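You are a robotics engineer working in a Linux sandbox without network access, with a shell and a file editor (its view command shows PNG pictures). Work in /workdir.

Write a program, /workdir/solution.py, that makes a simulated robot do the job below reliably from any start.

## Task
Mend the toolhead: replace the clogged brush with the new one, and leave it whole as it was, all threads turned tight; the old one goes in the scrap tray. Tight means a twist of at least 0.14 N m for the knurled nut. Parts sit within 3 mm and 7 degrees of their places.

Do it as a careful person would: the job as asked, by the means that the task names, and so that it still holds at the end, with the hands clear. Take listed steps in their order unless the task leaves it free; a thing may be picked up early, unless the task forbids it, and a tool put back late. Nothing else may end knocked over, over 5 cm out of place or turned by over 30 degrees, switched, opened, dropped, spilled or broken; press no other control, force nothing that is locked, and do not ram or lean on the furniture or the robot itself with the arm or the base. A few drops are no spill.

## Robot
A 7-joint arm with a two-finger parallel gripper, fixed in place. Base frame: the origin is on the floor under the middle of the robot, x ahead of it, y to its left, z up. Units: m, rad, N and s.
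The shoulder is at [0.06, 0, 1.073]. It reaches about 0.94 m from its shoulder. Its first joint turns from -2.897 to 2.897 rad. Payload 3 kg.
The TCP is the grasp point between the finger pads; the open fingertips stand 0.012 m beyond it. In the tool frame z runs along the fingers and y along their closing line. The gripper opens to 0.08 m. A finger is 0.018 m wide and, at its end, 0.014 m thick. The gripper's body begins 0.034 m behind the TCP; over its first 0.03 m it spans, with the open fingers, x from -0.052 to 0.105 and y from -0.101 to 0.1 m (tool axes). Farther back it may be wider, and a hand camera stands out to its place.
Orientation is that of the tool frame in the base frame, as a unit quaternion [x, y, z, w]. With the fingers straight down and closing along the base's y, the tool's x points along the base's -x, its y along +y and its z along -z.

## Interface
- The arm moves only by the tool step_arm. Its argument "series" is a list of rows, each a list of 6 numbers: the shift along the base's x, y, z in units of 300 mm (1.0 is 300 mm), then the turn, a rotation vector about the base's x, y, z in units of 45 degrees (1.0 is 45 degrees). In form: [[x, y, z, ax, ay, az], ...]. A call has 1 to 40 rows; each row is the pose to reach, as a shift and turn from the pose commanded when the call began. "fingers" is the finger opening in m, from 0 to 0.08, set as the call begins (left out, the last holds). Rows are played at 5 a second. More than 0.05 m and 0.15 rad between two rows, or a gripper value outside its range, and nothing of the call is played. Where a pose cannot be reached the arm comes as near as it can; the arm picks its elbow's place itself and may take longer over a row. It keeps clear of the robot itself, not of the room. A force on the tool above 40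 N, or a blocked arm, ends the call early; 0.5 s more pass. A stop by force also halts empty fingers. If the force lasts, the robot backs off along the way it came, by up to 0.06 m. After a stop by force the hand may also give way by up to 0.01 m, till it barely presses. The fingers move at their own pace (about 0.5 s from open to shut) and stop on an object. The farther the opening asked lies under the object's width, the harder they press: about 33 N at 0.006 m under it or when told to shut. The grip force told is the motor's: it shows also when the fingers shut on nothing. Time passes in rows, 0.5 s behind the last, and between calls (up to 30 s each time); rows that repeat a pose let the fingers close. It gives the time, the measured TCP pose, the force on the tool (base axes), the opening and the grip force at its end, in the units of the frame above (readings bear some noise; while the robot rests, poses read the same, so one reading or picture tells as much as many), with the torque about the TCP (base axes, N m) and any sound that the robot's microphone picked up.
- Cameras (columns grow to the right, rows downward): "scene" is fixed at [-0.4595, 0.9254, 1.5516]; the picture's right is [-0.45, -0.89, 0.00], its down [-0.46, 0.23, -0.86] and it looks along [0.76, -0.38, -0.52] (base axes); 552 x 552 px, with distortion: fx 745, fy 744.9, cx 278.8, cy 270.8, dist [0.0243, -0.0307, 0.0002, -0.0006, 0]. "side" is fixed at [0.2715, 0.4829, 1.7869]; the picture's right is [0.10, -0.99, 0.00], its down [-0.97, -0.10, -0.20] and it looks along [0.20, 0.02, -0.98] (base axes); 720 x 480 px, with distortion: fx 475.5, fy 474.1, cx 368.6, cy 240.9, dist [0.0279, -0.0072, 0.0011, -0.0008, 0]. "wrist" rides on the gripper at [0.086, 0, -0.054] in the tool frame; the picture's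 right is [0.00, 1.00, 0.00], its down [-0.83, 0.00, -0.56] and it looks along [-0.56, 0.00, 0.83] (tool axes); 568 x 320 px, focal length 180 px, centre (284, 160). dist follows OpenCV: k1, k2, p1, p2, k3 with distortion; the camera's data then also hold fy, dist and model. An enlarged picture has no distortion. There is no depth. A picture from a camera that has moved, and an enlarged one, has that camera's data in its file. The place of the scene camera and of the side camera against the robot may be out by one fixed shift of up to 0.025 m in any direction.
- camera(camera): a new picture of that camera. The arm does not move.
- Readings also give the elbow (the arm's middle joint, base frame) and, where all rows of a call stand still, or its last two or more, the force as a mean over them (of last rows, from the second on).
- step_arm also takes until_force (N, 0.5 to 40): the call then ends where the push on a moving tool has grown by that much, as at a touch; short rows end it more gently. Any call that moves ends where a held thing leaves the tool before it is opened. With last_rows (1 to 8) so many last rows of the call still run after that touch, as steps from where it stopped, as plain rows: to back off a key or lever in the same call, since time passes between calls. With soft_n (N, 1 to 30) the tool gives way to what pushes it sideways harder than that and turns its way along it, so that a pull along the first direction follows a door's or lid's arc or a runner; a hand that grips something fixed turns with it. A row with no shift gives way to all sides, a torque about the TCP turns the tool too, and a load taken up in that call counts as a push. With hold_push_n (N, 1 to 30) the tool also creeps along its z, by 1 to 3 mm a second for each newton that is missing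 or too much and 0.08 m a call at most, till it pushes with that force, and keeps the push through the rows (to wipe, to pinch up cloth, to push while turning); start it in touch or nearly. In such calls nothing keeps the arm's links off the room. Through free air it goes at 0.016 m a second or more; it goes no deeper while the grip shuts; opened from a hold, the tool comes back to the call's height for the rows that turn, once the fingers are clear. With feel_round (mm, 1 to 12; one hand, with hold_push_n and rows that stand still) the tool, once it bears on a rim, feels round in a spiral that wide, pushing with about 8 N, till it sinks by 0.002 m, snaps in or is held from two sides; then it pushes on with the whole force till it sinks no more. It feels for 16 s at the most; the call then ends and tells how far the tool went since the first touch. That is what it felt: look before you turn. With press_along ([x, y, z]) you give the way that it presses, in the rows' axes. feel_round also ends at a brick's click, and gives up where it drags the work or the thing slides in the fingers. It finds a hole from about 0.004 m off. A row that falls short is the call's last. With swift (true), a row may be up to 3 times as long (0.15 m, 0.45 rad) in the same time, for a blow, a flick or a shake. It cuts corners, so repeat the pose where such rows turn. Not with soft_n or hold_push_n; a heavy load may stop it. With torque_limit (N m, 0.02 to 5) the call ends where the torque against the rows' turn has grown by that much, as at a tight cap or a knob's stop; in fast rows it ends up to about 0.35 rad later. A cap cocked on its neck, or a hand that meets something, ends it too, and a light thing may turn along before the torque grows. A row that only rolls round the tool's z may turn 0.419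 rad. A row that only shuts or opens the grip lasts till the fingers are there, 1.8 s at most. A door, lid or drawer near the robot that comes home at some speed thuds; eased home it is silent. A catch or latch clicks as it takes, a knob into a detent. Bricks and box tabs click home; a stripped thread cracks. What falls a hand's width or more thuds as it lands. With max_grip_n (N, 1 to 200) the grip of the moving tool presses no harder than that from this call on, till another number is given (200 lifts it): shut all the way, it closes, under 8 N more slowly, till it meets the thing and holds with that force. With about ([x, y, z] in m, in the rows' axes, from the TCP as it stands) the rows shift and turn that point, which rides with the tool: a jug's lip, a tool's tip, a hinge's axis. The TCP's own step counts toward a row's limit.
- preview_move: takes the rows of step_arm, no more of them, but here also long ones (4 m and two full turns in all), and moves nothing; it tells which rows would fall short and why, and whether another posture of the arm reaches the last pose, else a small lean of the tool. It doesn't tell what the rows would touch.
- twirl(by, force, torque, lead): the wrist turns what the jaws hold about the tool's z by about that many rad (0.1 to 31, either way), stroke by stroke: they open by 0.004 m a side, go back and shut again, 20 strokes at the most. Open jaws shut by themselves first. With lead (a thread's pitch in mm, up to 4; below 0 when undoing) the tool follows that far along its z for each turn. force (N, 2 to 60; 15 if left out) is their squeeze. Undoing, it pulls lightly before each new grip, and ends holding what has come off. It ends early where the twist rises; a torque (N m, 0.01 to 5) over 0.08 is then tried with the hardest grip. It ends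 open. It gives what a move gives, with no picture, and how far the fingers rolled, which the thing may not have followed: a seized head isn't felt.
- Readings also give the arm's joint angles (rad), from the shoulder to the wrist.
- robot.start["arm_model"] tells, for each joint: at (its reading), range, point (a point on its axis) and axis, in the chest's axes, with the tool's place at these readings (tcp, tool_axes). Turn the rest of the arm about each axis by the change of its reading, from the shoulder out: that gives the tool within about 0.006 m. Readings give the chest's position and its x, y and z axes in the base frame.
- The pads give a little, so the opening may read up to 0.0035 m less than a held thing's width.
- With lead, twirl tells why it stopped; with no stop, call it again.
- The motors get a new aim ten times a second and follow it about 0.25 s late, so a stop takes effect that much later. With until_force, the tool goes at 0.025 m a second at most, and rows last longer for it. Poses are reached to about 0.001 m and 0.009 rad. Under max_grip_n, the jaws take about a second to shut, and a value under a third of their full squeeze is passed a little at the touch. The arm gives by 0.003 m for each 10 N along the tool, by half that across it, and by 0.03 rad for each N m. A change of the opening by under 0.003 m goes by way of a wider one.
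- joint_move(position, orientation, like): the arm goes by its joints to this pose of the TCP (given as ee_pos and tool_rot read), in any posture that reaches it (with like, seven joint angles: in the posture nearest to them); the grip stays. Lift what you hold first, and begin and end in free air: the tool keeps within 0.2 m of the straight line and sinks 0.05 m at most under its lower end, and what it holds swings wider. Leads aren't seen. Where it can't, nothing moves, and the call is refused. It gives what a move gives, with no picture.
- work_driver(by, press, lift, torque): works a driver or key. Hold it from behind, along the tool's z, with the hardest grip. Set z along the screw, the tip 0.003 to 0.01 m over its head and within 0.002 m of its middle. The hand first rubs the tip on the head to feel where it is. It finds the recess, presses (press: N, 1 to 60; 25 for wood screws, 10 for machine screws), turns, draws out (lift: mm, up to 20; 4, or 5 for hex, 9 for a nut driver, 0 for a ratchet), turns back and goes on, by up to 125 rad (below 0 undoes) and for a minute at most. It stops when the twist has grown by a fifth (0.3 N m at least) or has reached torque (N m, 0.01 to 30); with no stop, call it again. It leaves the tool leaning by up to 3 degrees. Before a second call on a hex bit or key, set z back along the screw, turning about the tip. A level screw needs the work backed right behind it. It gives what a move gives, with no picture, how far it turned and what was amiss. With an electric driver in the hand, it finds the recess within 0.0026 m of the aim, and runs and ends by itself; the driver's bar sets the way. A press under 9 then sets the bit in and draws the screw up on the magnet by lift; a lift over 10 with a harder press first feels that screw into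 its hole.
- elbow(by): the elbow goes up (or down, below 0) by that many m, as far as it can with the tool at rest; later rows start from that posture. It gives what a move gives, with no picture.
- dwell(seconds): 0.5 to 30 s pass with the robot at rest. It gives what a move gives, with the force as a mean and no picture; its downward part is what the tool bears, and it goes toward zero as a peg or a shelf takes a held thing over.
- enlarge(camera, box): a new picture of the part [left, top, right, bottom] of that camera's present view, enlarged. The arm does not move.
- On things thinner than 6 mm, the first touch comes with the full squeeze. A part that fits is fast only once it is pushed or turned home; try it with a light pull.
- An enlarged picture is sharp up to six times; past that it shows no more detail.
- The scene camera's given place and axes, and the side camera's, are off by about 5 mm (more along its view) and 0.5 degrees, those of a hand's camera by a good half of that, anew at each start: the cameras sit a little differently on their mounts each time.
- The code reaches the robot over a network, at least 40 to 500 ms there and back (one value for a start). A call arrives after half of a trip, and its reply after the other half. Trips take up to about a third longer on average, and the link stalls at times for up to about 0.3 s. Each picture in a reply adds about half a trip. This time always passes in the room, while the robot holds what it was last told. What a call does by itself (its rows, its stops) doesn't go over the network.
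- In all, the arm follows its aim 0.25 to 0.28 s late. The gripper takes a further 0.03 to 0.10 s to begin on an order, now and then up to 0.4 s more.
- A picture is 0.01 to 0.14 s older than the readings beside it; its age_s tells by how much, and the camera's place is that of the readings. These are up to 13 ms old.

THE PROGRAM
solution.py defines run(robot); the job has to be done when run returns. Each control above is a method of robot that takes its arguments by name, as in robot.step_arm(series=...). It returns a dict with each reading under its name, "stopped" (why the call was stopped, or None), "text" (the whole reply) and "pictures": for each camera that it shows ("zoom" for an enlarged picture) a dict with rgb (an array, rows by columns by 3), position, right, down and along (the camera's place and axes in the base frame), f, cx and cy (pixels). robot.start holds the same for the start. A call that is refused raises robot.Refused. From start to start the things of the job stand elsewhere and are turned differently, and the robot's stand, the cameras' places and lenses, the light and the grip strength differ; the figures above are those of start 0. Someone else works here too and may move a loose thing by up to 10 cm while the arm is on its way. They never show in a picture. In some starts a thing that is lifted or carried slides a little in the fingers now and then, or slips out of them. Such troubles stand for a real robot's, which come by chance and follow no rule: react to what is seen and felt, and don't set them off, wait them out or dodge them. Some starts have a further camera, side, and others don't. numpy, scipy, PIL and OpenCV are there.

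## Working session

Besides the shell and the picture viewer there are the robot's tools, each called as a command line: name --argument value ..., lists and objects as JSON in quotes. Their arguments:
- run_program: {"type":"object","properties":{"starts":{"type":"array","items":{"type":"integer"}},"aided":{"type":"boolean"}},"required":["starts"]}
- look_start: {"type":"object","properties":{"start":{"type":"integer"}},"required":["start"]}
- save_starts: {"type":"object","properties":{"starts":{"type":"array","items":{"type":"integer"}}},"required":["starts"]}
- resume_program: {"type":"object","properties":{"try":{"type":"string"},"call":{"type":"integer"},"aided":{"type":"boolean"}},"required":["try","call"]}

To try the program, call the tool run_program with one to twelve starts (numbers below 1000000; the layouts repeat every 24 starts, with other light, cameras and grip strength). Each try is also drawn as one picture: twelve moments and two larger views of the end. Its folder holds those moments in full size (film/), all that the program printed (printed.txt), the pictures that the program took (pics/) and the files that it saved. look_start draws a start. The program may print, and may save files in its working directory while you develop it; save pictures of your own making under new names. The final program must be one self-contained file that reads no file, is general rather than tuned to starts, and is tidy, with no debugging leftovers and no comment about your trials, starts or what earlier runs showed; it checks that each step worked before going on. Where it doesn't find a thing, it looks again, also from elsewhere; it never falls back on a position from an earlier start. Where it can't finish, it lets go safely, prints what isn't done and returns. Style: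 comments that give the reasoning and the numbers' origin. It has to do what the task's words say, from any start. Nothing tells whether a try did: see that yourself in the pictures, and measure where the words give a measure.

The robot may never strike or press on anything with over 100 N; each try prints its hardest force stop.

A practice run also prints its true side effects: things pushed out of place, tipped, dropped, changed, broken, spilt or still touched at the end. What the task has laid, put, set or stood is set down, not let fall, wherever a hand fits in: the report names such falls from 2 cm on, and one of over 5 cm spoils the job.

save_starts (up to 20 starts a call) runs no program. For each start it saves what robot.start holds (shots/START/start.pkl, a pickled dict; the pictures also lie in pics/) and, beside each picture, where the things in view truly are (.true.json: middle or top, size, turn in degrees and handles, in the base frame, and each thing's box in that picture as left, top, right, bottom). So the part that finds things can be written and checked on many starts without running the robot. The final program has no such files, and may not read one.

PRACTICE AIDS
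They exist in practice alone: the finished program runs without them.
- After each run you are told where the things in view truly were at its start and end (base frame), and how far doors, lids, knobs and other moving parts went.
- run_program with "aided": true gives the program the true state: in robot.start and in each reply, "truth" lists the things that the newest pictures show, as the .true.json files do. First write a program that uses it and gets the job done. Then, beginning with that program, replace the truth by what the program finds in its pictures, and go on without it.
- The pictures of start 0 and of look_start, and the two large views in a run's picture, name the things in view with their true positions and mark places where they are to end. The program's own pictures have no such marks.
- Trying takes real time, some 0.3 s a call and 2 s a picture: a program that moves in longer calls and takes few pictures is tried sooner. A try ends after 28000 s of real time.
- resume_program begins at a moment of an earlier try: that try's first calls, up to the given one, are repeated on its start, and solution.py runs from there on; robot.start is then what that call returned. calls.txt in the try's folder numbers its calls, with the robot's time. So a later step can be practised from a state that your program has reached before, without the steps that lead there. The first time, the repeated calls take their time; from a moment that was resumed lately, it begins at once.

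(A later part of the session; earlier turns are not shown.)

```bash
cd /workdir && cat src/shapes.py
```

```text
# ---------------------------------------------------------------------------------------------
# The things of the job. Sizes in mm, as measured on the parts; z = 0 is each one's foot.
# ---------------------------------------------------------------------------------------------

# The dock's plate and pocket, and the toolhead's black cube where it leaves the pocket.
DOCK = [box(55, 36.1, 0, 3, lines="t"), box(32, 32.1, 3, 25, lines="t"), box(22.5, 22.5, 25, 54, lines="b"),
        rod(19, 54, 62, lines=""), rod(11.7, 62, 78, lines="")]
# The cap is clear, so its inner rims show too.
CAP = [rod(22, 0, 106.3, solid=False), cone(22, 20, 106.3, 108.8, solid=False, lines="t"),
       circle(20, 104.8), circle(19.6, 0)]
NUT = [rod(16.2, 0, 43.2, bore=6.5), circle(5.9, 43), circle(6.7, 44), circle(12.5, 0)]
# The rubber buffer and the brass sleeve are alike but for their colour.
RING = [rod(10.5, 0, 11.7, bore=5.2), circle(5.2, 0.2), circle(5.2, 11.5)]
BRUSH = [cone(1.7, 3.3, 0, 48, lines="bs"), rod(9.4, 48, 58), rod(4.1, 58, 73, lines="s"),
         cone(4.1, 3.5, 73, 88, lines="s"), cone(3.5, 2.8, 88, 110, lines="s"),
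         rod(3.0, 110, 117, lines="s"), cone(3.0, 1.0, 117, 123.5, lines="s")]
BLOCK = [box(65, 25, 0, 52)]
TRAY = [box(90, 55, 0, 30, solid=False, lines="t")]

SHAPES = {"dock": DOCK, "block": BLOCK, "tray": TRAY, "cap": CAP, "nut": NUT, "buffer": RING, "sleeve": RING,
          "old brush": BRUSH, "new brush": BRUSH}
OBLONG = ("dock", "tray", "block")
RINGS = ["buffer", "sleeve"]      # from the bottom up
BRUSHES = ("old brush", "new brush")

# Height of each part's foot over the table in the whole toolhead.
SEAT = {"old brush": 30 * MM, "new brush": 30 * MM, "buffer": 88 * MM, "sleeve": 100 * MM, "nut": 72 * MM,
        "cap": 54 * MM}
RING_SEATS = (58 * MM, 70 * MM)   # the feet of the two rings, along a brush
THREAD = 5.5 * MM                 # the nut's travel: 3.5 turns of 1.5 mm
BLOCK_HOLE = 35 * MM              # each of the block's two holes, from its middle
BLOCK_SEAT = 4 * MM               # the foot of a brush that stands in the block
FLOORS = {"tray": 4 * MM, "block": 52 * MM, "dock": 3 * MM}      # where a part may come to lie, over the table

# A fit counts if this share of the outline lies on edges. The clear cap gives 0.5 or more, the rest over 0.6.
SURE = 0.4


def top_of(shape):
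    return max(piece.z1 for piece in shape)


def middle_of(shape, pose):
    return pose.out(top_of(shape) / 2 * UP)


def is_level(pose):
    """Whether a part lies, or leans far, rather than stands on either end."""
    return abs(pose.axis[2]) < 0.9


def flipped(shape, pose):
    """The pose with foot and top exchanged."""
    return pose * Pose(top_of(shape) * UP, turn("x", np.pi))


def lying(name, direction):
    """The pose of a part on its side, its middle over the origin and its top toward that direction."""
    shape = SHAPES[name]
    # A bare brush rests on its collar and its tip; the rings keep the new one about level.
    dip = 0.11 if name == "old brush" else 0.0
    R = turn("z", direction) @ turn("y", np.pi / 2 + dip)
    return Pose(max(piece.a for piece in shape) * UP - top_of(shape) / 2 * R[:, 2], R)


def resting(name, any_way):
    """The poses in which a thing can rest on the floor at the origin: upright only, or any way."""
    if name in OBLONG:
        return [standing(0, 0, 0, yaw) for yaw in np.radians(np.arange(0, 180, 7.5))]
    poses = [] if name in BRUSHES else [standing(0, 0, 0)]
    if any_way:
        # End for end the round parts look nearly alike; a closer look settles that later.
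        poses += [lying(name, d) for d in np.radians(np.arange(0, 360, 5) if name in BRUSHES else np.arange(0, 180, 10))]
    return poses


def ramp(value, none, full):
    return np.clip((value - none) / (full - none), 0, 1)


def colour(rgb, name):
    """How much each pixel has this colour (0 to 1). Ratios of channels hardly change with the light.

    Green against red is about 0.23 on the table, 0 on metal, -0.1 on wood and -0.48 on the tray;
    green against blue is about 0 on the table, 0.15 on wood, more on brass and under -0.2 on the nut.
    """
    r, g, b = np.moveaxis(rgb + 4, -1, 0)
    green, yellow = (g - r) / (g + r), (g - b) / (g + b)
    if name == "table":
        return ramp(green, 0.05, 0.11) * ramp(yellow, -0.2, -0.14)
    if name == "metal":
        return ramp(np.abs(green), 0.09, 0.05) * ramp(yellow, 0.09, 0.05)
    if name == "wood":
        return ramp(green, -0.35, -0.27) * ramp(yellow - green, 0.04, 0.12) * ramp(yellow, 0.02, 0.07)
    if name == "brass":
        return ramp(green, -0.3, -0.2) * ramp(yellow, 0.07, 0.15)
    if name == "red":
        return ramp(green, -0.15, -0.3)
    if name == "blue":
        return ramp(yellow, -0.1, -0.2)
    if name == "pale":      # the clear cap pales the table behind it
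        return ramp(green, 0.2, 0.13) * ramp(green, -0.2, -0.1)
    return np.maximum(ramp(green, 0.14, 0.06), ramp(yellow, 0.07, 0.15))      # anything but the table


def spread_over(xs, ys, zs):
    return np.array([[x, y, z] for x in xs for y in ys for z in zs], float) * MM


# Each thing's colour, and points of it that show it.
LOOKS = {"dock": ("metal", spread_over((-48, -38, 38, 48), (-28, 0, 28), (3,))),
         "tray": ("red", spread_over((-75, -25, 25, 75), (-40, 0, 40), (28,))),
         "block": ("wood", spread_over((-55, -18, 0, 18, 55), (-17, 17), (52,))),
         "nut": ("blue", spread_over((-8, 8), (-8, 8), (8, 22, 36))),
         "cap": ("pale", spread_over((-9, 9), (-9, 9), (15, 55, 95))),
         "buffer": ("red", spread_over((-5, 5), (-5, 5), (6,))),
         "sleeve": ("brass", spread_over((-5, 5), (-5, 5), (6,))),
         "old brush": ("other", spread_over((0,), (0,), (53, 62, 70, 80, 90, 100))),
         "new brush": ("other", spread_over((0,), (0,), (53, 62, 70, 80, 90, 100)))}


def search(views, name, poses, spots, grain=4 * MM, others=()):
    """Looks for a thing in any of the poses, moved to any of the spots. Gives (score, pose); clear is about 1."""
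    shape, (tint, marks) = SHAPES[name], LOOKS[name]
    masks = [view.uncovered([]) for view in views]
    paints = [colour(view.rgb, tint) * mask for view, mask in zip(views, masks)]

    def painted(points):
        """The share of the points (last axis but one) that show the colour, and the share that is in view."""
        uvs = [view.project(points) for view in views]
        seen, hits = (np.array([(view.sample(image, uv) * view.inside(uv)).mean(-1)
                                for view, image, uv in zip(views, images, uvs)]) for images in (masks, paints))
        # What is not wholly in one picture at least counts for less: a corner tells too little.
        return hits.sum(0) / np.maximum(seen.sum(0), 0.95), seen

    best = (0.0, None)
    # The outline depends on the line of sight, so it is made anew for each 6 cm tile.
    tiles = np.floor(spots[:, :2] / 0.06) @ [1, 1000]
    for tile in np.unique(tiles):
        near = spots[tiles == tile]
        for pose in poses:
            share, seen = painted(near[:, None] + pose.out(marks))
            keep = share > 0.65
            if not keep.any():
                continue
            centre = near[keep].mean(0)
            edges = np.array([scan(view, shape, [pose.moved(centre)], near[keep] - centre, grain, others)[0]
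                              for view in views])
            score = share[keep] * (edges * seen[:, keep]).sum(0) / np.maximum(seen[:, keep].sum(0), 0.95)
            if score.max() > best[0]:
                best = (score.max(), pose.moved(near[keep][score.argmax()]))
    return best


def fit_resting(views, shape, pose, within, others=(), loose=False):
    """The exact pose of a thing that rests within that distance of pose. Gives that and the support.

    Its height and lean are taken as known, unless loose; then it takes pictures from two sides.
    """
    middle = middle_of(shape, pose)

    def placed(x):
        R = cv2.Rodrigues(np.array(x[3:], float))[0]
        return Pose(middle + x[:3] + R @ (pose.p - middle), R @ pose.R)

    grain = max(within / 8, 0.7 * MM)
    shifts = np.vstack([grid(within, grain) + z * UP for z in (np.arange(-6, 6.1, 2) * MM if loose else [0])])
    # A step of turn moves the thing's ends by about 1.5 mm.
    step = max(1.5 * MM / np.linalg.norm(np.vstack(rims(shape, pose)) - middle, axis=1).max(), 0.02)
    turnable = shape[0].kind == "box" or is_level(pose)
    yaws = step * np.arange(-5, 6) if turnable else [0]
    trials = [placed([0, 0, 0, 0, 0, yaw]) for yaw in yaws]
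    scores = sum(scan(view, shape, trials, shifts, grain, others) for view in views)
    i, j = np.unravel_index(scores.argmax(), scores.shape)
    rise, lean = (3 * MM, 0.08) if loose else (0.05 * MM, 1e-6)
    x, support = refine(views, lambda x: (shape, placed(x), None), [*shifts[j], 0, 0, yaws[i]],
                        [3 * MM, 3 * MM, rise, lean, lean, 0.05 if turnable else 1e-6], others)
    return placed(x), support


def ring_colour(views, name, pose, others):
    """The share of a ring's face and side, as far as they show, that has its colour."""
    ring = RING[0]
    points = pose.out(np.vstack([ring.rim(z * MM, r * MM) for z, r in ((0, 8), (4, 10.5), (8, 10.5), (11.7, 8))]))
    shares = []
    for view in views:
        shown = points[~hidden(points, view.camera.p, [(RING, pose), view.hand, *others])]
        if len(shown):
            shares.append(view.sample(colour(view.rgb, LOOKS[name][0]), view.project(shown)[None]).ravel())
    return np.concatenate(shares).mean() if shares else 0.0


def fit_held(view, shape, held):
    """How a part lies in the fingers, given how it last lay (tool frame). Gives that and the support.

    The pads fix it across their closing line; it can only slide along them and swing between them.
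    """
    def placed(x):
        return Pose(x[:3], cv2.Rodrigues(np.array([x[4], x[3], 0.0]))[0]) * held

    steps = np.arange(-12, 12.1) * MM
    shifts = np.array([[x, 0, z] for x in steps for z in steps])
    swings = np.arange(-0.4, 0.41, 0.025)
    scores = scan(view, shape, [view.tool * placed([0, 0, 0, s, 0]) for s in swings], shifts @ view.tool.R.T, MM)
    # Of two like fits the nearer one is likelier.
    scores *= 1 - 0.3 * np.abs(swings)[:, None] - 8 * np.linalg.norm(shifts, axis=1)
    i, j = np.unravel_index(scores.argmax(), scores.shape)
    x, support = refine([view], lambda x: (shape, view.tool * placed(x), None), [*shifts[j], swings[i], 0],
                        [1 * MM, 0.3 * MM, 1 * MM, 0.02, 0.005], reaches=(1.2 * MM, 0.8 * MM, 0.5 * MM))
    return placed(x), support


def calibrate(views, dock):
    """The dock's pose and the wrist camera's mount error, from views of the dock from all round.

    A mount error turns with the hand and the dock does not, so the two can be told apart.
    """
    shape = DOCK + raised([rod(22.5, 0, 109, lines="")], SEAT["cap"] / MM)
    pairs, good = [], []
    for view in views:
        pose, _ = fit_resting([view], shape, dock, 14 * MM)
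        x, support = refine([view], lambda x: (shape, standing(*x), None), [*pose.p, pose.yaw], [5 * MM] * 3 + [0.05])
        if support > 0.5:
            pairs.append(match(view, shape, standing(*x), MM))
            good.append(view)
    if len(good) < 4:
        return dock, np.zeros(6), 0.0

    def model(x):
        return shape, standing(*x[:4]), x[4:]

    # The camera sits about 3 mm and 0.3 degrees off its given place.
    start, spread = np.r_[dock.p, dock.yaw, np.zeros(6)], np.r_[[0.02] * 3, 0.1, [4 * MM] * 3, [0.007] * 3]
    x, support = refine(good, model, solve(good, pairs, model, start, start, spread), spread)
    return standing(*x[:4]), x[4:], support


class Table:
    """A map of the table from wide pictures: its height, where it is bare, and where something tall stands."""

    CELL = 5 * MM

    def __init__(self, views, shoulder):
        self.views, self.foot = views, shoulder[:2]
        line = np.arange(-1.2, 1.2, self.CELL)
        self.corner = self.foot - 1.2
        self.xy = np.dstack(np.meshgrid(line, line, indexing="ij")) + self.foot
        # Only at the table's true height do the pictures, laid flat, agree on where it shows.
        levels = np.arange(shoulder[2] - 0.5, shoulder[2] - 0.2, 0.01)
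        self.z = max(levels, key=self.agreement)
        self.update([])

    def laid_flat(self, z, bodies=(), step=1):
        """For each picture and cell: whether the cell is in plain view, and whether it shows bare table."""
        xy = self.xy[::step, ::step]
        points = np.dstack([xy, np.full(xy.shape[:2], z)])
        seen, bare = [], []
        for view in self.views:
            uv = view.project(points)
            clear = cv2.erode(view.uncovered(bodies), np.ones((5, 5)))
            seen.append(view.inside(uv) & (view.camera.into(points)[..., 2] > 0.05) & (view.sample(clear, uv) > 0.5))
            bare.append(seen[-1] & (view.sample(colour(view.rgb, "table"), uv) > 0.5))
        return np.array(seen), np.array(bare)

    def agreement(self, z):
        seen, bare = self.laid_flat(z, step=2)
        shared = (seen.sum(0) > 1) & bare.any(0)
        return (bare.sum(0) == seen.sum(0))[shared].sum() / (shared.sum() + 100)

    def update(self, bodies):
        """Redraws the map, given the things that are known."""
        def hull(cells):
            outline_ = cv2.convexHull(np.array(cells, np.int32)[:, ::-1])
            return cv2.fillConvexPoly(np.zeros(self.xy.shape[:2], np.uint8), outline_, 1) > 0

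        in_frame, bare = self.laid_flat(self.z)
        seen = self.laid_flat(self.z, bodies)[0]
        # Closing bridges flecks of paint on the table; opening cuts off bluish print on other things.
        bare = ndimage.binary_opening(ndimage.binary_closing(bare.any(0), iterations=1), iterations=3)
        labels, count = ndimage.label(bare)
        if count == 0:
            raise Trouble("the table is not in view")
        self.bare = labels == np.bincount(labels[bare]).argmax()
        cells = np.argwhere(self.bare)
        self.top = hull(cells)
        # Between the robot and the table is free air. All else that is not explained counts as tall.
        air = hull([*cells, (self.foot - self.corner) / self.CELL]) & ~self.top
        explained = self.bare | ndimage.binary_dilation(air, iterations=4) | (in_frame.any(0) & ~seen.any(0))
        tall = ndimage.binary_opening(~explained, iterations=3)
        distance = ndimage.distance_transform_edt
        self.to_tall = (distance(~tall) - distance(tall)) * self.CELL
        self.to_clutter = distance(self.bare) * self.CELL
        self.to_edge = distance(self.top) * self.CELL

    def at(self, layer, points):
        cells = np.clip(((np.asarray(points)[..., :2] - self.corner) / self.CELL).round(), 0, len(layer) - 1).astype(int)
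        return layer[cells[..., 0], cells[..., 1]]

    def spots(self, where):
        return np.c_[self.xy[where], np.full(where.sum(), self.z)]
```

```bash
cd /workdir && cat src/arm.py && cat src/scene.py
```

```text
# ---------------------------------------------------------------------------------------------
# The arm. A stance is [x, y, z, yaw, tilt]: the TCP, the way the wrist camera looks, and how far
# the hand leans that way (camera on top). The fingers' closing line always stays level.
# ---------------------------------------------------------------------------------------------

class Trouble(Exception):
    """A step did not come out as it should."""


class Slipped(Trouble):
    """A part has left the fingers."""


class Hopeless(Exception):
    """The job cannot be finished."""


FINGERS_DOWN = np.diag([-1.0, 1.0, -1.0])


def stance(point, yaw, tilt):
    return np.r_[point, yaw, tilt]


def tool_at(s):
    return Pose(s[:3], turn("z", s[3]) @ turn("y", s[4]) @ FINGERS_DOWN)


def at_height(s, z):
    return np.r_[s[:2], z, s[3:]]


class Arm:
    # From the arm model: the wrist's centre lies 0.207 m behind the TCP and 0.088 m toward the shoulder,
    # and upper arm and forearm span 0.72 m. The last joint leaves this range of yaw about the arm's bearing.
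    WRIST_BACK, WRIST_ASIDE, SPAN = 0.207, 0.088, 0.715
    YAWS = np.radians(np.arange(-95, 186, 10))

    def __init__(self, robot):
        self.robot = robot
        self.shoulder = np.add(robot.start["chest position"], robot.start["arm_model"]["point"][0])
        self.error = np.zeros(6)      # of the wrist camera's mount
        self.gripped = None           # the width of what is carried
        self.read(robot.start)

    def read(self, reply):
        self.pose = Pose(reply["ee_pos"], Rot.from_quat(reply["tool_rot"]).as_matrix())
        self.opening = reply["grip_width"]
        closing, along = self.pose.R[:, 1], self.pose.R[:, 2]
        # The last joint tells which of the yaws, a full turn apart, the wrist is wound to.
        wound = self.bearing(self.pose.p) - reply["joint angles"][6]
        yaw = wound + wrap(np.arctan2(-closing[0], closing[1]) - wound)
        self.stance = stance(self.pose.p, yaw, np.arctan2(-along @ heading(yaw), -along[2]))

    def call(self, control, **arguments):
        """Uses one of the robot's controls and takes in its readings."""
        try:
            reply = getattr(self.robot, control)(**arguments)
        except self.robot.Refused as refusal:
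            raise Trouble(f"the robot refused: {refusal}") from refusal
        if "joint angles" in reply:
            self.read(reply)
        if self.gripped and ("left the tool" in (reply.get("stopped") or "") or self.empty()):
            raise Slipped("a part slipped from the fingers")
        return reply

    def empty(self):
        """Whether the fingers have shut further than what they carried would let them."""
        return self.opening < self.gripped - 3.5 * MM

    def bearing(self, point):
        return np.arctan2(point[1] - self.shoulder[1], point[0] - self.shoulder[0])

    def wrist(self, s):
        along = tool_at(s).axis
        out = s[:3] - self.WRIST_BACK * along - self.shoulder
        aside = out - along * (out @ along)
        return self.shoulder + out - self.WRIST_ASIDE * aside / np.linalg.norm(aside)

    def hull(self, s):
        """Points on the hand, the wrist and the forearm's end, which rises toward the elbow."""
        wrist = self.wrist(s)
        forearm = wrist - 0.08 * heading(self.bearing(wrist)) + 0.04 * UP
        return np.vstack([tool_at(s).out(HAND), wrist + WRIST, forearm + WRIST])

    def slack(self, s):
        """How much farther the arm could stretch at this stance."""
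        return self.SPAN - np.linalg.norm(self.wrist(s) - self.shoulder)

    def play(self, rows, **options):
        """Plays rows of (shift, rotation vector) in m and rad. Tells whether it ended at a touch."""
        series = (np.array(rows, float) / ([0.3] * 3 + [np.pi / 4] * 3)).tolist()
        reply = self.call("step_arm", series=series, **options)
        stopped = reply["stopped"] or ""
        if any(key.startswith("out of reach") for key in reply):
            raise Trouble("a pose is out of reach")
        if stopped and ("until_force" not in options or "blocked" in stopped):
            raise Trouble(stopped)
        return bool(stopped)

    def way_to(self, s):
        """The row that leads from the measured pose to this stance."""
        return np.r_[s[:3] - self.pose.p, Rot.from_matrix(tool_at(s).R @ self.pose.R.T).as_rotvec()]

    def move(self, goal, pace=0.03):
        """Goes straight to a stance, easing in and out, at pace m a row or less."""
        start = self.stance
        # A row's turn is a rotation vector from the call's start, so one call turns 2.4 rad at most.
        legs = int(np.hypot(*(goal - start)[3:]) // 2.4) + 1
        for leg in range(1, legs + 1):
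            here, there = self.stance, start + (goal - start) * leg / legs
            need = max(np.linalg.norm((there - here)[:3]) / pace, np.hypot(*(there - here)[3:]) / 0.14)
            n = min(int(1.6 * need) + 1, 40)
            self.play([self.way_to(here + (there - here) * (1 - np.cos(np.pi * k / n)) / 2) for k in range(1, n + 1)])

    def settle(self, goal):
        """Goes to a stance and takes out the last millimetre. The joints stick, so full corrections overshoot."""
        if np.linalg.norm(goal[:3] - self.pose.p) > 4 * MM or np.abs(goal - self.stance)[3:].max() > 0.02:
            self.move(goal, pace=0.015)
        for _ in range(3):
            way = self.way_to(goal)
            if np.linalg.norm(way[:3]) < 0.7 * MM and np.linalg.norm(way[3:]) < 0.009:
                break
            self.play([0.7 * way])

    def slide(self, goal, force=3.0, stride=8 * MM):
        """Goes up or down the plumb line through goal, in strides that each steer back onto the line.

        Tells whether it met something on the way. A stop counts only if the next stride gets no farther.
        """
        met = None
        while abs(goal[2] - self.pose.p[2]) > 0.7 * MM:
            rest = goal[2] - self.pose.p[2]
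            way = 0.5 * self.way_to(goal)
            way[2] = rest / np.ceil(abs(rest) / stride)
            n = int(abs(way[2]) / 0.02) + 1
            if self.play([way * k / n for k in range(1, n + 1)], until_force=force):
                if met is not None and abs(self.pose.p[2] - met) < 1.2 * MM:
                    return True
                met = self.pose.p[2]
            elif abs(rest) <= stride:
                break
        return False

    def fingers(self, opening):
        self.gripped = None
        self.play([np.zeros(6)] * 2, fingers=opening)

    def load(self):
        """The upward force on the tool, as a mean over a second and a half."""
        reply = self.call("dwell", seconds=1.5)
        return reply.get("mean force", reply["ft_force"])[2]

    def view(self, points=None):
        """A picture from the wrist camera: the whole frame, or enlarged to hold these points."""
        if points is None:
            return View(self.call("camera", camera="wrist")["pictures"]["wrist"], self.opening, self.error)
        q = (self.pose * MOUNT).varied(self.error).into(points)
        size = np.array([568, 320])
        uv = np.clip(180 * q[:, :2] / np.maximum(q[:, 2:], 0.01) + size / 2, 0, size)
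        # Past six times an enlarged picture shows no more.
        half = size / 2 * np.clip(((np.ptp(uv, axis=0) + 16) / size).max(), 1 / 6, 1)
        middle = np.clip((uv.min(0) + uv.max(0)) / 2, half, size - half)
        frame = [int(round(v)) for v in (*(middle - half), *(middle + half))]
        return View(self.call("enlarge", camera="wrist", box=frame)["pictures"]["zoom"], self.opening, self.error)


# Points on the hand (tool frame): the given envelope of its body, the open fingers, and the wrist behind.
HAND = np.vstack([spread_over(np.linspace(-52, 105, 10), np.linspace(-101, 101, 13), (-34,)),
                  spread_over((-52, 105), np.linspace(-101, 101, 13), (-55, -75)),
                  spread_over((-9, 9), (-45, -20, 20, 45), (12, -10)),
                  *[np.c_[0.06 * ROUND[::3], np.full(14, z)] for z in np.arange(-0.1, -0.27, -0.03)]])
# The lower half of the wrist, a ball of 0.08 m.
WRIST = 0.08 * np.array([np.cos(dip) * heading(a) - np.sin(dip) * UP
                         for dip in (0, 0.5, 0.9, 1.3) for a in np.arange(0, 6.2, 0.45)])


# ---------------------------------------------------------------------------------------------
# What stands where, and how the hand gets about among it
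# ---------------------------------------------------------------------------------------------

class Scene:
    def __init__(self, robot):
        self.arm = Arm(robot)
        self.table = None
        self.places = {}        # the pose of each thing that is not in the fingers
        self.lost = []          # the things whose pose is in doubt
        self.load = {}          # the parts in the fingers, each with its height along the first one
        self.held = None        # the first one's pose in the tool frame

    @property
    def name(self):
        return next(iter(self.load), None)

    @staticmethod
    def shape_of(parts):
        return [piece for name, height in parts.items() for piece in raised(SHAPES[name], height / MM)]

    def bodies(self, without=()):
        return [(SHAPES[name], pose) for name, pose in self.places.items() if name not in (*without, *self.lost)]

    def in_hand(self, tool=None):
        return [(self.shape_of(self.load), (tool or self.arm.pose) * self.held)] if self.load else []

    def seat(self, name):
        return Pose(self.places["dock"].p + SEAT[name] * UP)

    def brush_tip(self):
        """The height of a brush's tip in the toolhead."""
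        return self.seat("new brush").p[2] + top_of(BRUSH)

    def on_head(self, name):
        pose = self.places.get(name)
        return pose is not None and pose.axis[2] > 0.9 and np.hypot(*(pose.p - self.places["dock"].p)[:2]) < 0.012

    def over(self, name, points):
        """Which points lie over the floor of the tray, the top of the block or the plate of the dock."""
        piece = SHAPES[name][0]
        return (np.abs(self.places[name].into(points)[..., :2]) < [piece.a, piece.b]).all(-1)

    def floor(self, points):
        """The points, set down on whatever lies under them."""
        z = np.full(len(points), self.table.z)
        for name, height in FLOORS.items():
            z[self.over(name, points)] += height
        return np.c_[points[:, :2], z]

    def threaded(self, brush):
        """The rings that are on a brush, from its collar up."""
        if brush not in self.places:
            return []
        middles = {ring: self.places[brush].into(middle_of(RING, self.places[ring]))
                   for ring in RINGS if ring in self.places and ring not in self.lost}
        on = [ring for ring, p in middles.items() if np.hypot(*p[:2]) < 6 * MM and 0.05 < p[2] < top_of(BRUSH)]
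        return sorted(on, key=lambda ring: middles[ring][2])

    def together(self, name):
        """The things that stand on or in one another with this one, itself included."""
        here = self.places[name]
        if is_level(here):
            return [name, *self.threaded(name)]
        return [n for n, pose in self.places.items() if np.hypot(*(pose.p - here.p)[:2]) < BLOCK_HOLE + 4 * MM]

    def relocate(self, name, pose):
        """Notes a thing's new pose. What is in the block or the tray goes with it."""
        old = self.places[name]
        if name in ("block", "tray"):
            pose = standing(*pose.p, old.yaw + wrap(2 * (pose.yaw - old.yaw)) / 2)
            for part, place in self.places.items():
                if part not in OBLONG and self.over(name, middle_of(SHAPES[part], place)):
                    self.places[part] = pose * old.inverse() * place
        self.places[name] = pose
        if name in self.lost:
            self.lost.remove(name)

    def lose(self, *names):
        self.lost += [name for name in names if name not in self.lost]

    # ----- choosing stances -----

    def swept(self, s):
        """Points on the hand and on its load."""
        return np.vstack([self.arm.hull(s), *(p for body in self.in_hand(tool_at(s)) for p in rims(*body))])

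    def board_gaps(self, points):
        """The gap to the tall things (the leaflet, 0.27 m high): if they were upright, and as it leans back."""
        height = points[:, 2] - self.table.z
        gap = self.table.at(self.table.to_tall, points) + 2 * np.maximum(height - 0.27, 0)
        return gap.min(), (gap + 0.4 * height).min()

    def yaws(self, point):
        return self.arm.bearing(point) + self.arm.YAWS

    def best(self, stances, ignore):
        """Of these stances the one with most room and reach, as (cost, stance). Up to a cost of 4 it is easy."""
        arm = self.arm
        tops = np.vstack([points[::3] for body in self.bodies(ignore) for points in rims(*body)])
        best = (np.inf, None)
        for s in stances:
            slack = min(arm.slack(s), arm.slack(at_height(s, self.table.z + 0.27)))
            if slack < 0:
                continue
            points = arm.hull(s)
            upright, leaning = self.board_gaps(points)
            # The things count as columns that reach down to the table.
            apart = points[:, None] - tops[np.hypot(*(tops - s[:3])[:, :2].T) < 0.4]
            apart[..., 2] = np.maximum(apart[..., 2], 0)
            gap = min(np.linalg.norm(apart, axis=2).min(initial=1), leaning)
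            # 3 cm of room and of reach are plenty, and 1 cm over the table; then the shortest turn wins.
            lack = np.maximum([0.03 - gap, 0.3 * (0.04 - upright), 0.6 * (0.03 - slack),
                               self.table.z + 0.01 - points[:, 2].min()], 0) / 0.01
            cost = lack @ lack + 0.05 * abs(s[3] - arm.stance[3])
            if cost < best[0]:
                best = (cost, s)
        return best

    def parking(self):
        """A bare spot for the held part, in easy reach and where the hand (0.145 m round) has room to work."""
        table, arm = self.table, self.arm
        spots = table.spots((table.to_clutter > 0.04) & (table.to_edge > 0.05))
        spots = spots[np.abs(np.linalg.norm((spots - arm.shoulder)[:, :2], axis=1) - 0.56) < 0.16]
        if len(spots) == 0:
            raise Trouble("there is no room on the table")

        def nearer_than(room, point):
            return np.maximum(room - np.linalg.norm((spots - point)[:, :2], axis=1), 0)

        tall = self.name == "cap"
        cost = np.linalg.norm(spots - self.places["dock"].p, axis=1)
        for other, pose in self.places.items():
            cost += 8 * nearer_than(0.19 if other in ("tray", "cap") else 0.21 if tall else 0.14, pose.p)
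            if tall and other in OBLONG:
                # A hand that leans toward the robot has its wrist low, 0.2 m that way.
                cost += 4 * nearer_than(0.14, pose.p - 0.2 * heading(arm.bearing(pose.p)))
        cost += 5 * np.maximum(0.13 - table.at(table.to_edge, spots), 0)
        cost += 8 * np.maximum(0.15 - table.at(table.to_tall, spots), 0)
        return spots[cost.argmin()]

    def aloft(self, s):
        """The stance, raised till the hand and its load pass 2 cm over a whole toolhead."""
        return at_height(s, s[2] + self.seat("cap").p[2] + top_of(CAP) + 0.02 - self.swept(s)[:, 2].min())

    @staticmethod
    def vantage(s):
        """A leaning hand has its fingers in the camera's way, so it looks from a little behind."""
        return np.r_[s[:3] + 0.085 * np.sin(max(s[4], 0)) * heading(s[3]), s[3:]]

    def lookout(self, point, side):
        """A stance from which the camera sees the point at a slant, looking that many rad off the arm's bearing."""
        bearing = self.arm.bearing(point)
        s = self.aloft(stance(point - 0.07 * heading(bearing + side), bearing + side, 0))
        for _ in range(40):
            if self.arm.slack(s) > 0.01 and self.board_gaps(self.swept(s))[1] > 0.03:
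                break
            s[:3] -= 0.01 * heading(bearing)
        return s

    def travel(self, goal):
        """Rises, goes over everything and ends aloft over goal; nearer to the robot where need be."""
        arm = self.arm
        z = max(self.aloft(arm.stance + k * (goal - arm.stance))[2] for k in (0, 0.5, 1))
        start, end = at_height(arm.stance, max(z, arm.pose.p[2])), at_height(goal, z)
        least = min(arm.slack(start), arm.slack(end), 0.01) - MM

        def drawn_in(s, radius):
            out = (s[:3] - arm.shoulder)[:2]
            return np.r_[arm.shoulder[:2] + out * min(1, radius / np.linalg.norm(out)), s[2:]]

        def margin(route):
            steps = [a + k * (b - a) for a, b in zip(route, route[1:]) for k in np.linspace(0, 1, 13)]
            return min(min(arm.slack(s) - least, self.board_gaps(self.swept(s))[1] - 0.025, 0) for s in steps)

        for s in max(([start, drawn_in(start, r), drawn_in(end, r), end] for r in (1.0, 0.7, 0.62, 0.54)), key=margin):
            if np.abs(s - arm.stance).max() > 4 * MM:
                arm.move(s)
        if z - self.aloft(goal)[2] > 0.02:
            arm.move(self.aloft(goal))

    def approach(self, planner):
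        """Goes to look at the stance that planner gives, and plans anew while things turn out to have moved."""
        for _ in range(5):
            goal = planner()
            if goal is None:
                raise Trouble("the place is out of reach")
            self.travel(self.vantage(goal))
            if not self.glance(self.arm.view()):
                return goal
        raise Trouble("the things keep moving")

    # ----- finding and measuring things -----

    def survey(self, camera):
        """Maps the table from above and finds the dock, the tray and the block."""
        arm = self.arm
        # The fixed camera points at the work, which gives the first bearing to look in.
        eye, along = np.array(camera["position"]), np.array(camera["along"])
        ahead = arm.bearing(eye + along * (arm.shoulder[2] - 0.3 - eye[2]) / along[2])
        height = arm.shoulder[2] + 0.05
        arm.move(at_height(arm.stance, max(height, arm.pose.p[2])))
        views = []
        for bearings in ((-0.36, 0, 0.36), (0.7, 0.18, -0.18, -0.7), (-1.1, -1.5, 1.1, 1.5)):
            for bearing in ahead + np.array(bearings):
                point = [*(arm.shoulder + 0.55 * heading(bearing))[:2], height]
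                arm.move(stance(point, (ahead + bearing) / 2, 0.3), pace=0.04)
                views.append(arm.view())
            table = self.table = Table(views, arm.shoulder)
            # The things show as islands in the bare table.
            islands = table.top & (table.to_clutter < 0.012) & ndimage.binary_dilation(table.bare, iterations=16)
            self.places = {}
            for name in OBLONG:
                score, pose = search(views, name, resting(name, False), table.spots(islands), table.CELL)
                if score > 0.3:
                    self.places[name] = fit_resting(views, SHAPES[name], pose, 8 * MM)[0]
            if len(self.places) == len(OBLONG):
                return
        raise Trouble("not found on the table: " + ", ".join(n for n in OBLONG if n not in self.places))

    def measure_toolhead(self):
        """Looks at the dock from all round, which gives its place, the table's height and the camera's error."""
        arm, table, dock = self.arm, self.table, self.places["dock"]
        bearing = arm.bearing(dock.p)
        views = []
        # Yaw, tilt and height over the table. Two heights and a strong lean pin down the camera's depth.
        for yaw, tilt, height in ((0.0, 0.0, 0.33), (-0.9, 0.0, 0.22), (0.7, 0.0, 0.22), (2.2, 0.0, 0.22),
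                                  (3.1, 0.8, 0.25), (2.6, 0.3, 0.38)):
            s = self.vantage(stance(dock.p + height * UP, bearing + yaw, tilt))
            while arm.slack(s) < 0.005:
                s[:3] -= 0.01 * heading(bearing)
            arm.move(s, pace=0.04)
            views.append(arm.view(np.vstack(rims(DOCK, dock)) * 1.25 - 0.25 * dock.p))
        table.views.append(arm.view())
        dock, error, support = calibrate(views, dock)
        if support < 0.6:
            raise Trouble("the dock could not be measured")
        self.places["dock"], table.z, arm.error = dock, dock.p[2], error
        for view in table.views:
            view.camera = view.given.varied(error)
        for name in ("tray", "block"):
            rough = standing(*self.places[name].p[:2], table.z, self.places[name].yaw)
            self.places[name] = fit_resting(table.views, SHAPES[name], rough, 20 * MM)[0]
        for name in ("cap", "nut", *RINGS, "old brush"):
            self.places[name] = self.seat(name)
        self.places["new brush"] = max(self.holes(), key=lambda hole: sum(
            scan(view, BRUSH[1:], [hole], grid(3 * MM, MM), MM).max() for view in table.views))
        table.update(self.bodies())

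    def holes(self):
        """The poses of a brush that stands in either hole of the block."""
        return [Pose(self.places["block"].out([side * BLOCK_HOLE, 0, BLOCK_SEAT])) for side in (1, -1)]

    def glance(self, view):
        """Checks the loose things that stand in view, since someone may have moved them. Tells whether one has."""
        moved = False
        for name in ("block", "tray", "cap", "nut"):
            old = self.places.get(name)
            if old is None or old.axis[2] < 0.9 or old.p[2] > self.table.z + 3 * MM:
                continue
            if match(view, SHAPES[name], old, 2 * MM, self.in_hand())[4] > 0.5:
                continue
            spots = old.p + grid(0.13, 4 * MM)
            score, pose = search([view], name, resting(name, False), spots[self.table.at(self.table.to_edge, spots) > 0])
            if score < 0.3:
                continue
            pose, support = fit_resting([view], SHAPES[name], pose, 6 * MM, self.in_hand())
            if support > 0.5:
                self.relocate(name, pose)
                moved |= np.linalg.norm(pose.p - old.p) > 5 * MM
        return moved

    def close_view(self, shape, pose, margin):
        points = np.vstack(rims(shape, pose))
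        return self.arm.view(np.vstack([points + d for d in margin * np.vstack([np.eye(3), -np.eye(3)])]))

    def accept(self, name, views, pose, support, others):
        """Notes the pose if it fits the pictures; the rings must also show their colour."""
        good = support > SURE and (name not in RINGS or ring_colour(views, name, pose, others) > 0.4)
        if good:
            self.relocate(name, pose)
        return good

    def measure(self, name, within=6 * MM):
        """Measures a thing in an enlarged picture, from where the hand is. Tells whether it is there."""
        shape, pose = SHAPES[name], self.places[name]
        views, others = [self.close_view(shape, pose, 1.5 * within)], self.in_hand() + self.bodies([name])
        return self.accept(name, views, *fit_resting(views, shape, pose, within, others), others)

    def require(self, name, within=6 * MM):
        if not self.measure(name, within):
            self.lose(name)
            raise Trouble(f"the {name} is not where it should be")

    def locate(self, name, guess):
        """Measures a thing near the guess from two sides, with its height and lean. Tells whether it is there."""
        shape, views = SHAPES[name], []
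        for side in (1.0, -1.0):
            self.travel(self.lookout(middle_of(shape, guess), side))
            views.append(self.close_view(shape, guess, 15 * MM))
        others = self.in_hand() + self.bodies([name])
        guesses = [guess, flipped(shape, guess)] if name in ("cap", "nut") else [guess]
        fits = [fit_resting(views, shape, pose, 8 * MM, others, loose=name not in OBLONG) for pose in guesses]
        return self.accept(name, views, *max(fits, key=lambda fit: fit[1]), others)

    def posts(self, name):
        """The poses of a part that sits on or in another thing, wholly or partly."""
        if name in RINGS:
            starts = [self.places[brush] * Pose(RING_SEATS[0] * UP) for brush in BRUSHES if brush in self.places]
            return [(start, np.arange(0, 0.056, 2 * MM)) for start in starts]
        starts = [] if name in OBLONG else [self.seat(name)]
        if name in BRUSHES:
            # The other brush looks alike, so its place is left out.
            taken = [pose.p for other, pose in self.places.items() if other in BRUSHES and other != name]
            starts = [start for start in starts + self.holes() if all(np.linalg.norm(start.p - p) > 0.02 for p in taken)]
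        return [(start, np.arange(0, 0.012, 2 * MM)) for start in starts]

    def guesses(self, name, views, tried):
        """Where a thing may be by these pictures, the likeliest first: on a post, or loose on the table."""
        found = [search(views, name, [start], heights[:, None] * start.axis + grid(0, MM), 2 * MM, self.bodies())
                 for start, heights in self.posts(name)]
        spots = self.table.spots(self.table.top & (self.table.to_tall > 0))
        spots = spots if name in OBLONG else self.floor(spots)
        # Only spots with the thing's colour close by are worth trying, and none on its twin or tried before.
        hints = sum(view.inside(uv) * view.sample(cv2.dilate(colour(view.rgb, LOOKS[name][0]), np.ones((5, 5))), uv)
                    for view in views for uv in [view.project(spots.reshape(-1, 1, 3))]).ravel()
        twins = [middle_of(BRUSH, pose) for other, pose in self.places.items()
                 if name in BRUSHES and other in BRUSHES and other != name]
        for point in tried + twins:
            hints[np.linalg.norm((spots - point)[:, :2], axis=1) < 0.012] = 0
        found.append(search(views, name, resting(name, True), spots[hints > 0.6], self.table.CELL, self.bodies()))
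        return [pose for score, pose in sorted(found, key=lambda guess: -guess[0]) if score > 0.2][:2]

    def find(self, name):
        """Looks for a lost thing: from all sides round its last place, then to the left and to the right."""
        last, tried = self.places[name].p, []
        for aside in (0, 0.25, -0.25):
            point, views = last + aside * heading(self.arm.bearing(last) + np.pi / 2), []
            for sides in ((1.0, -0.6), (2.2, 3.1)):
                for side in sides:
                    self.travel(self.lookout(point, side))
                    views.append(self.arm.view())
                    self.glance(views[-1])
                for guess in self.guesses(name, views, tried):
                    if self.locate(name, guess):
                        return
                    tried.append(middle_of(SHAPES[name], guess))
        raise Hopeless(f"the {name} is nowhere to be seen")

    def measure_held(self):
        """Sees how the load lies in the fingers now, since it may have slid."""
        (shape, pose), = self.in_hand()
        held, support = fit_held(self.close_view(shape, pose, 8 * MM), shape, self.held)
        if support > SURE:
            self.held = held
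```

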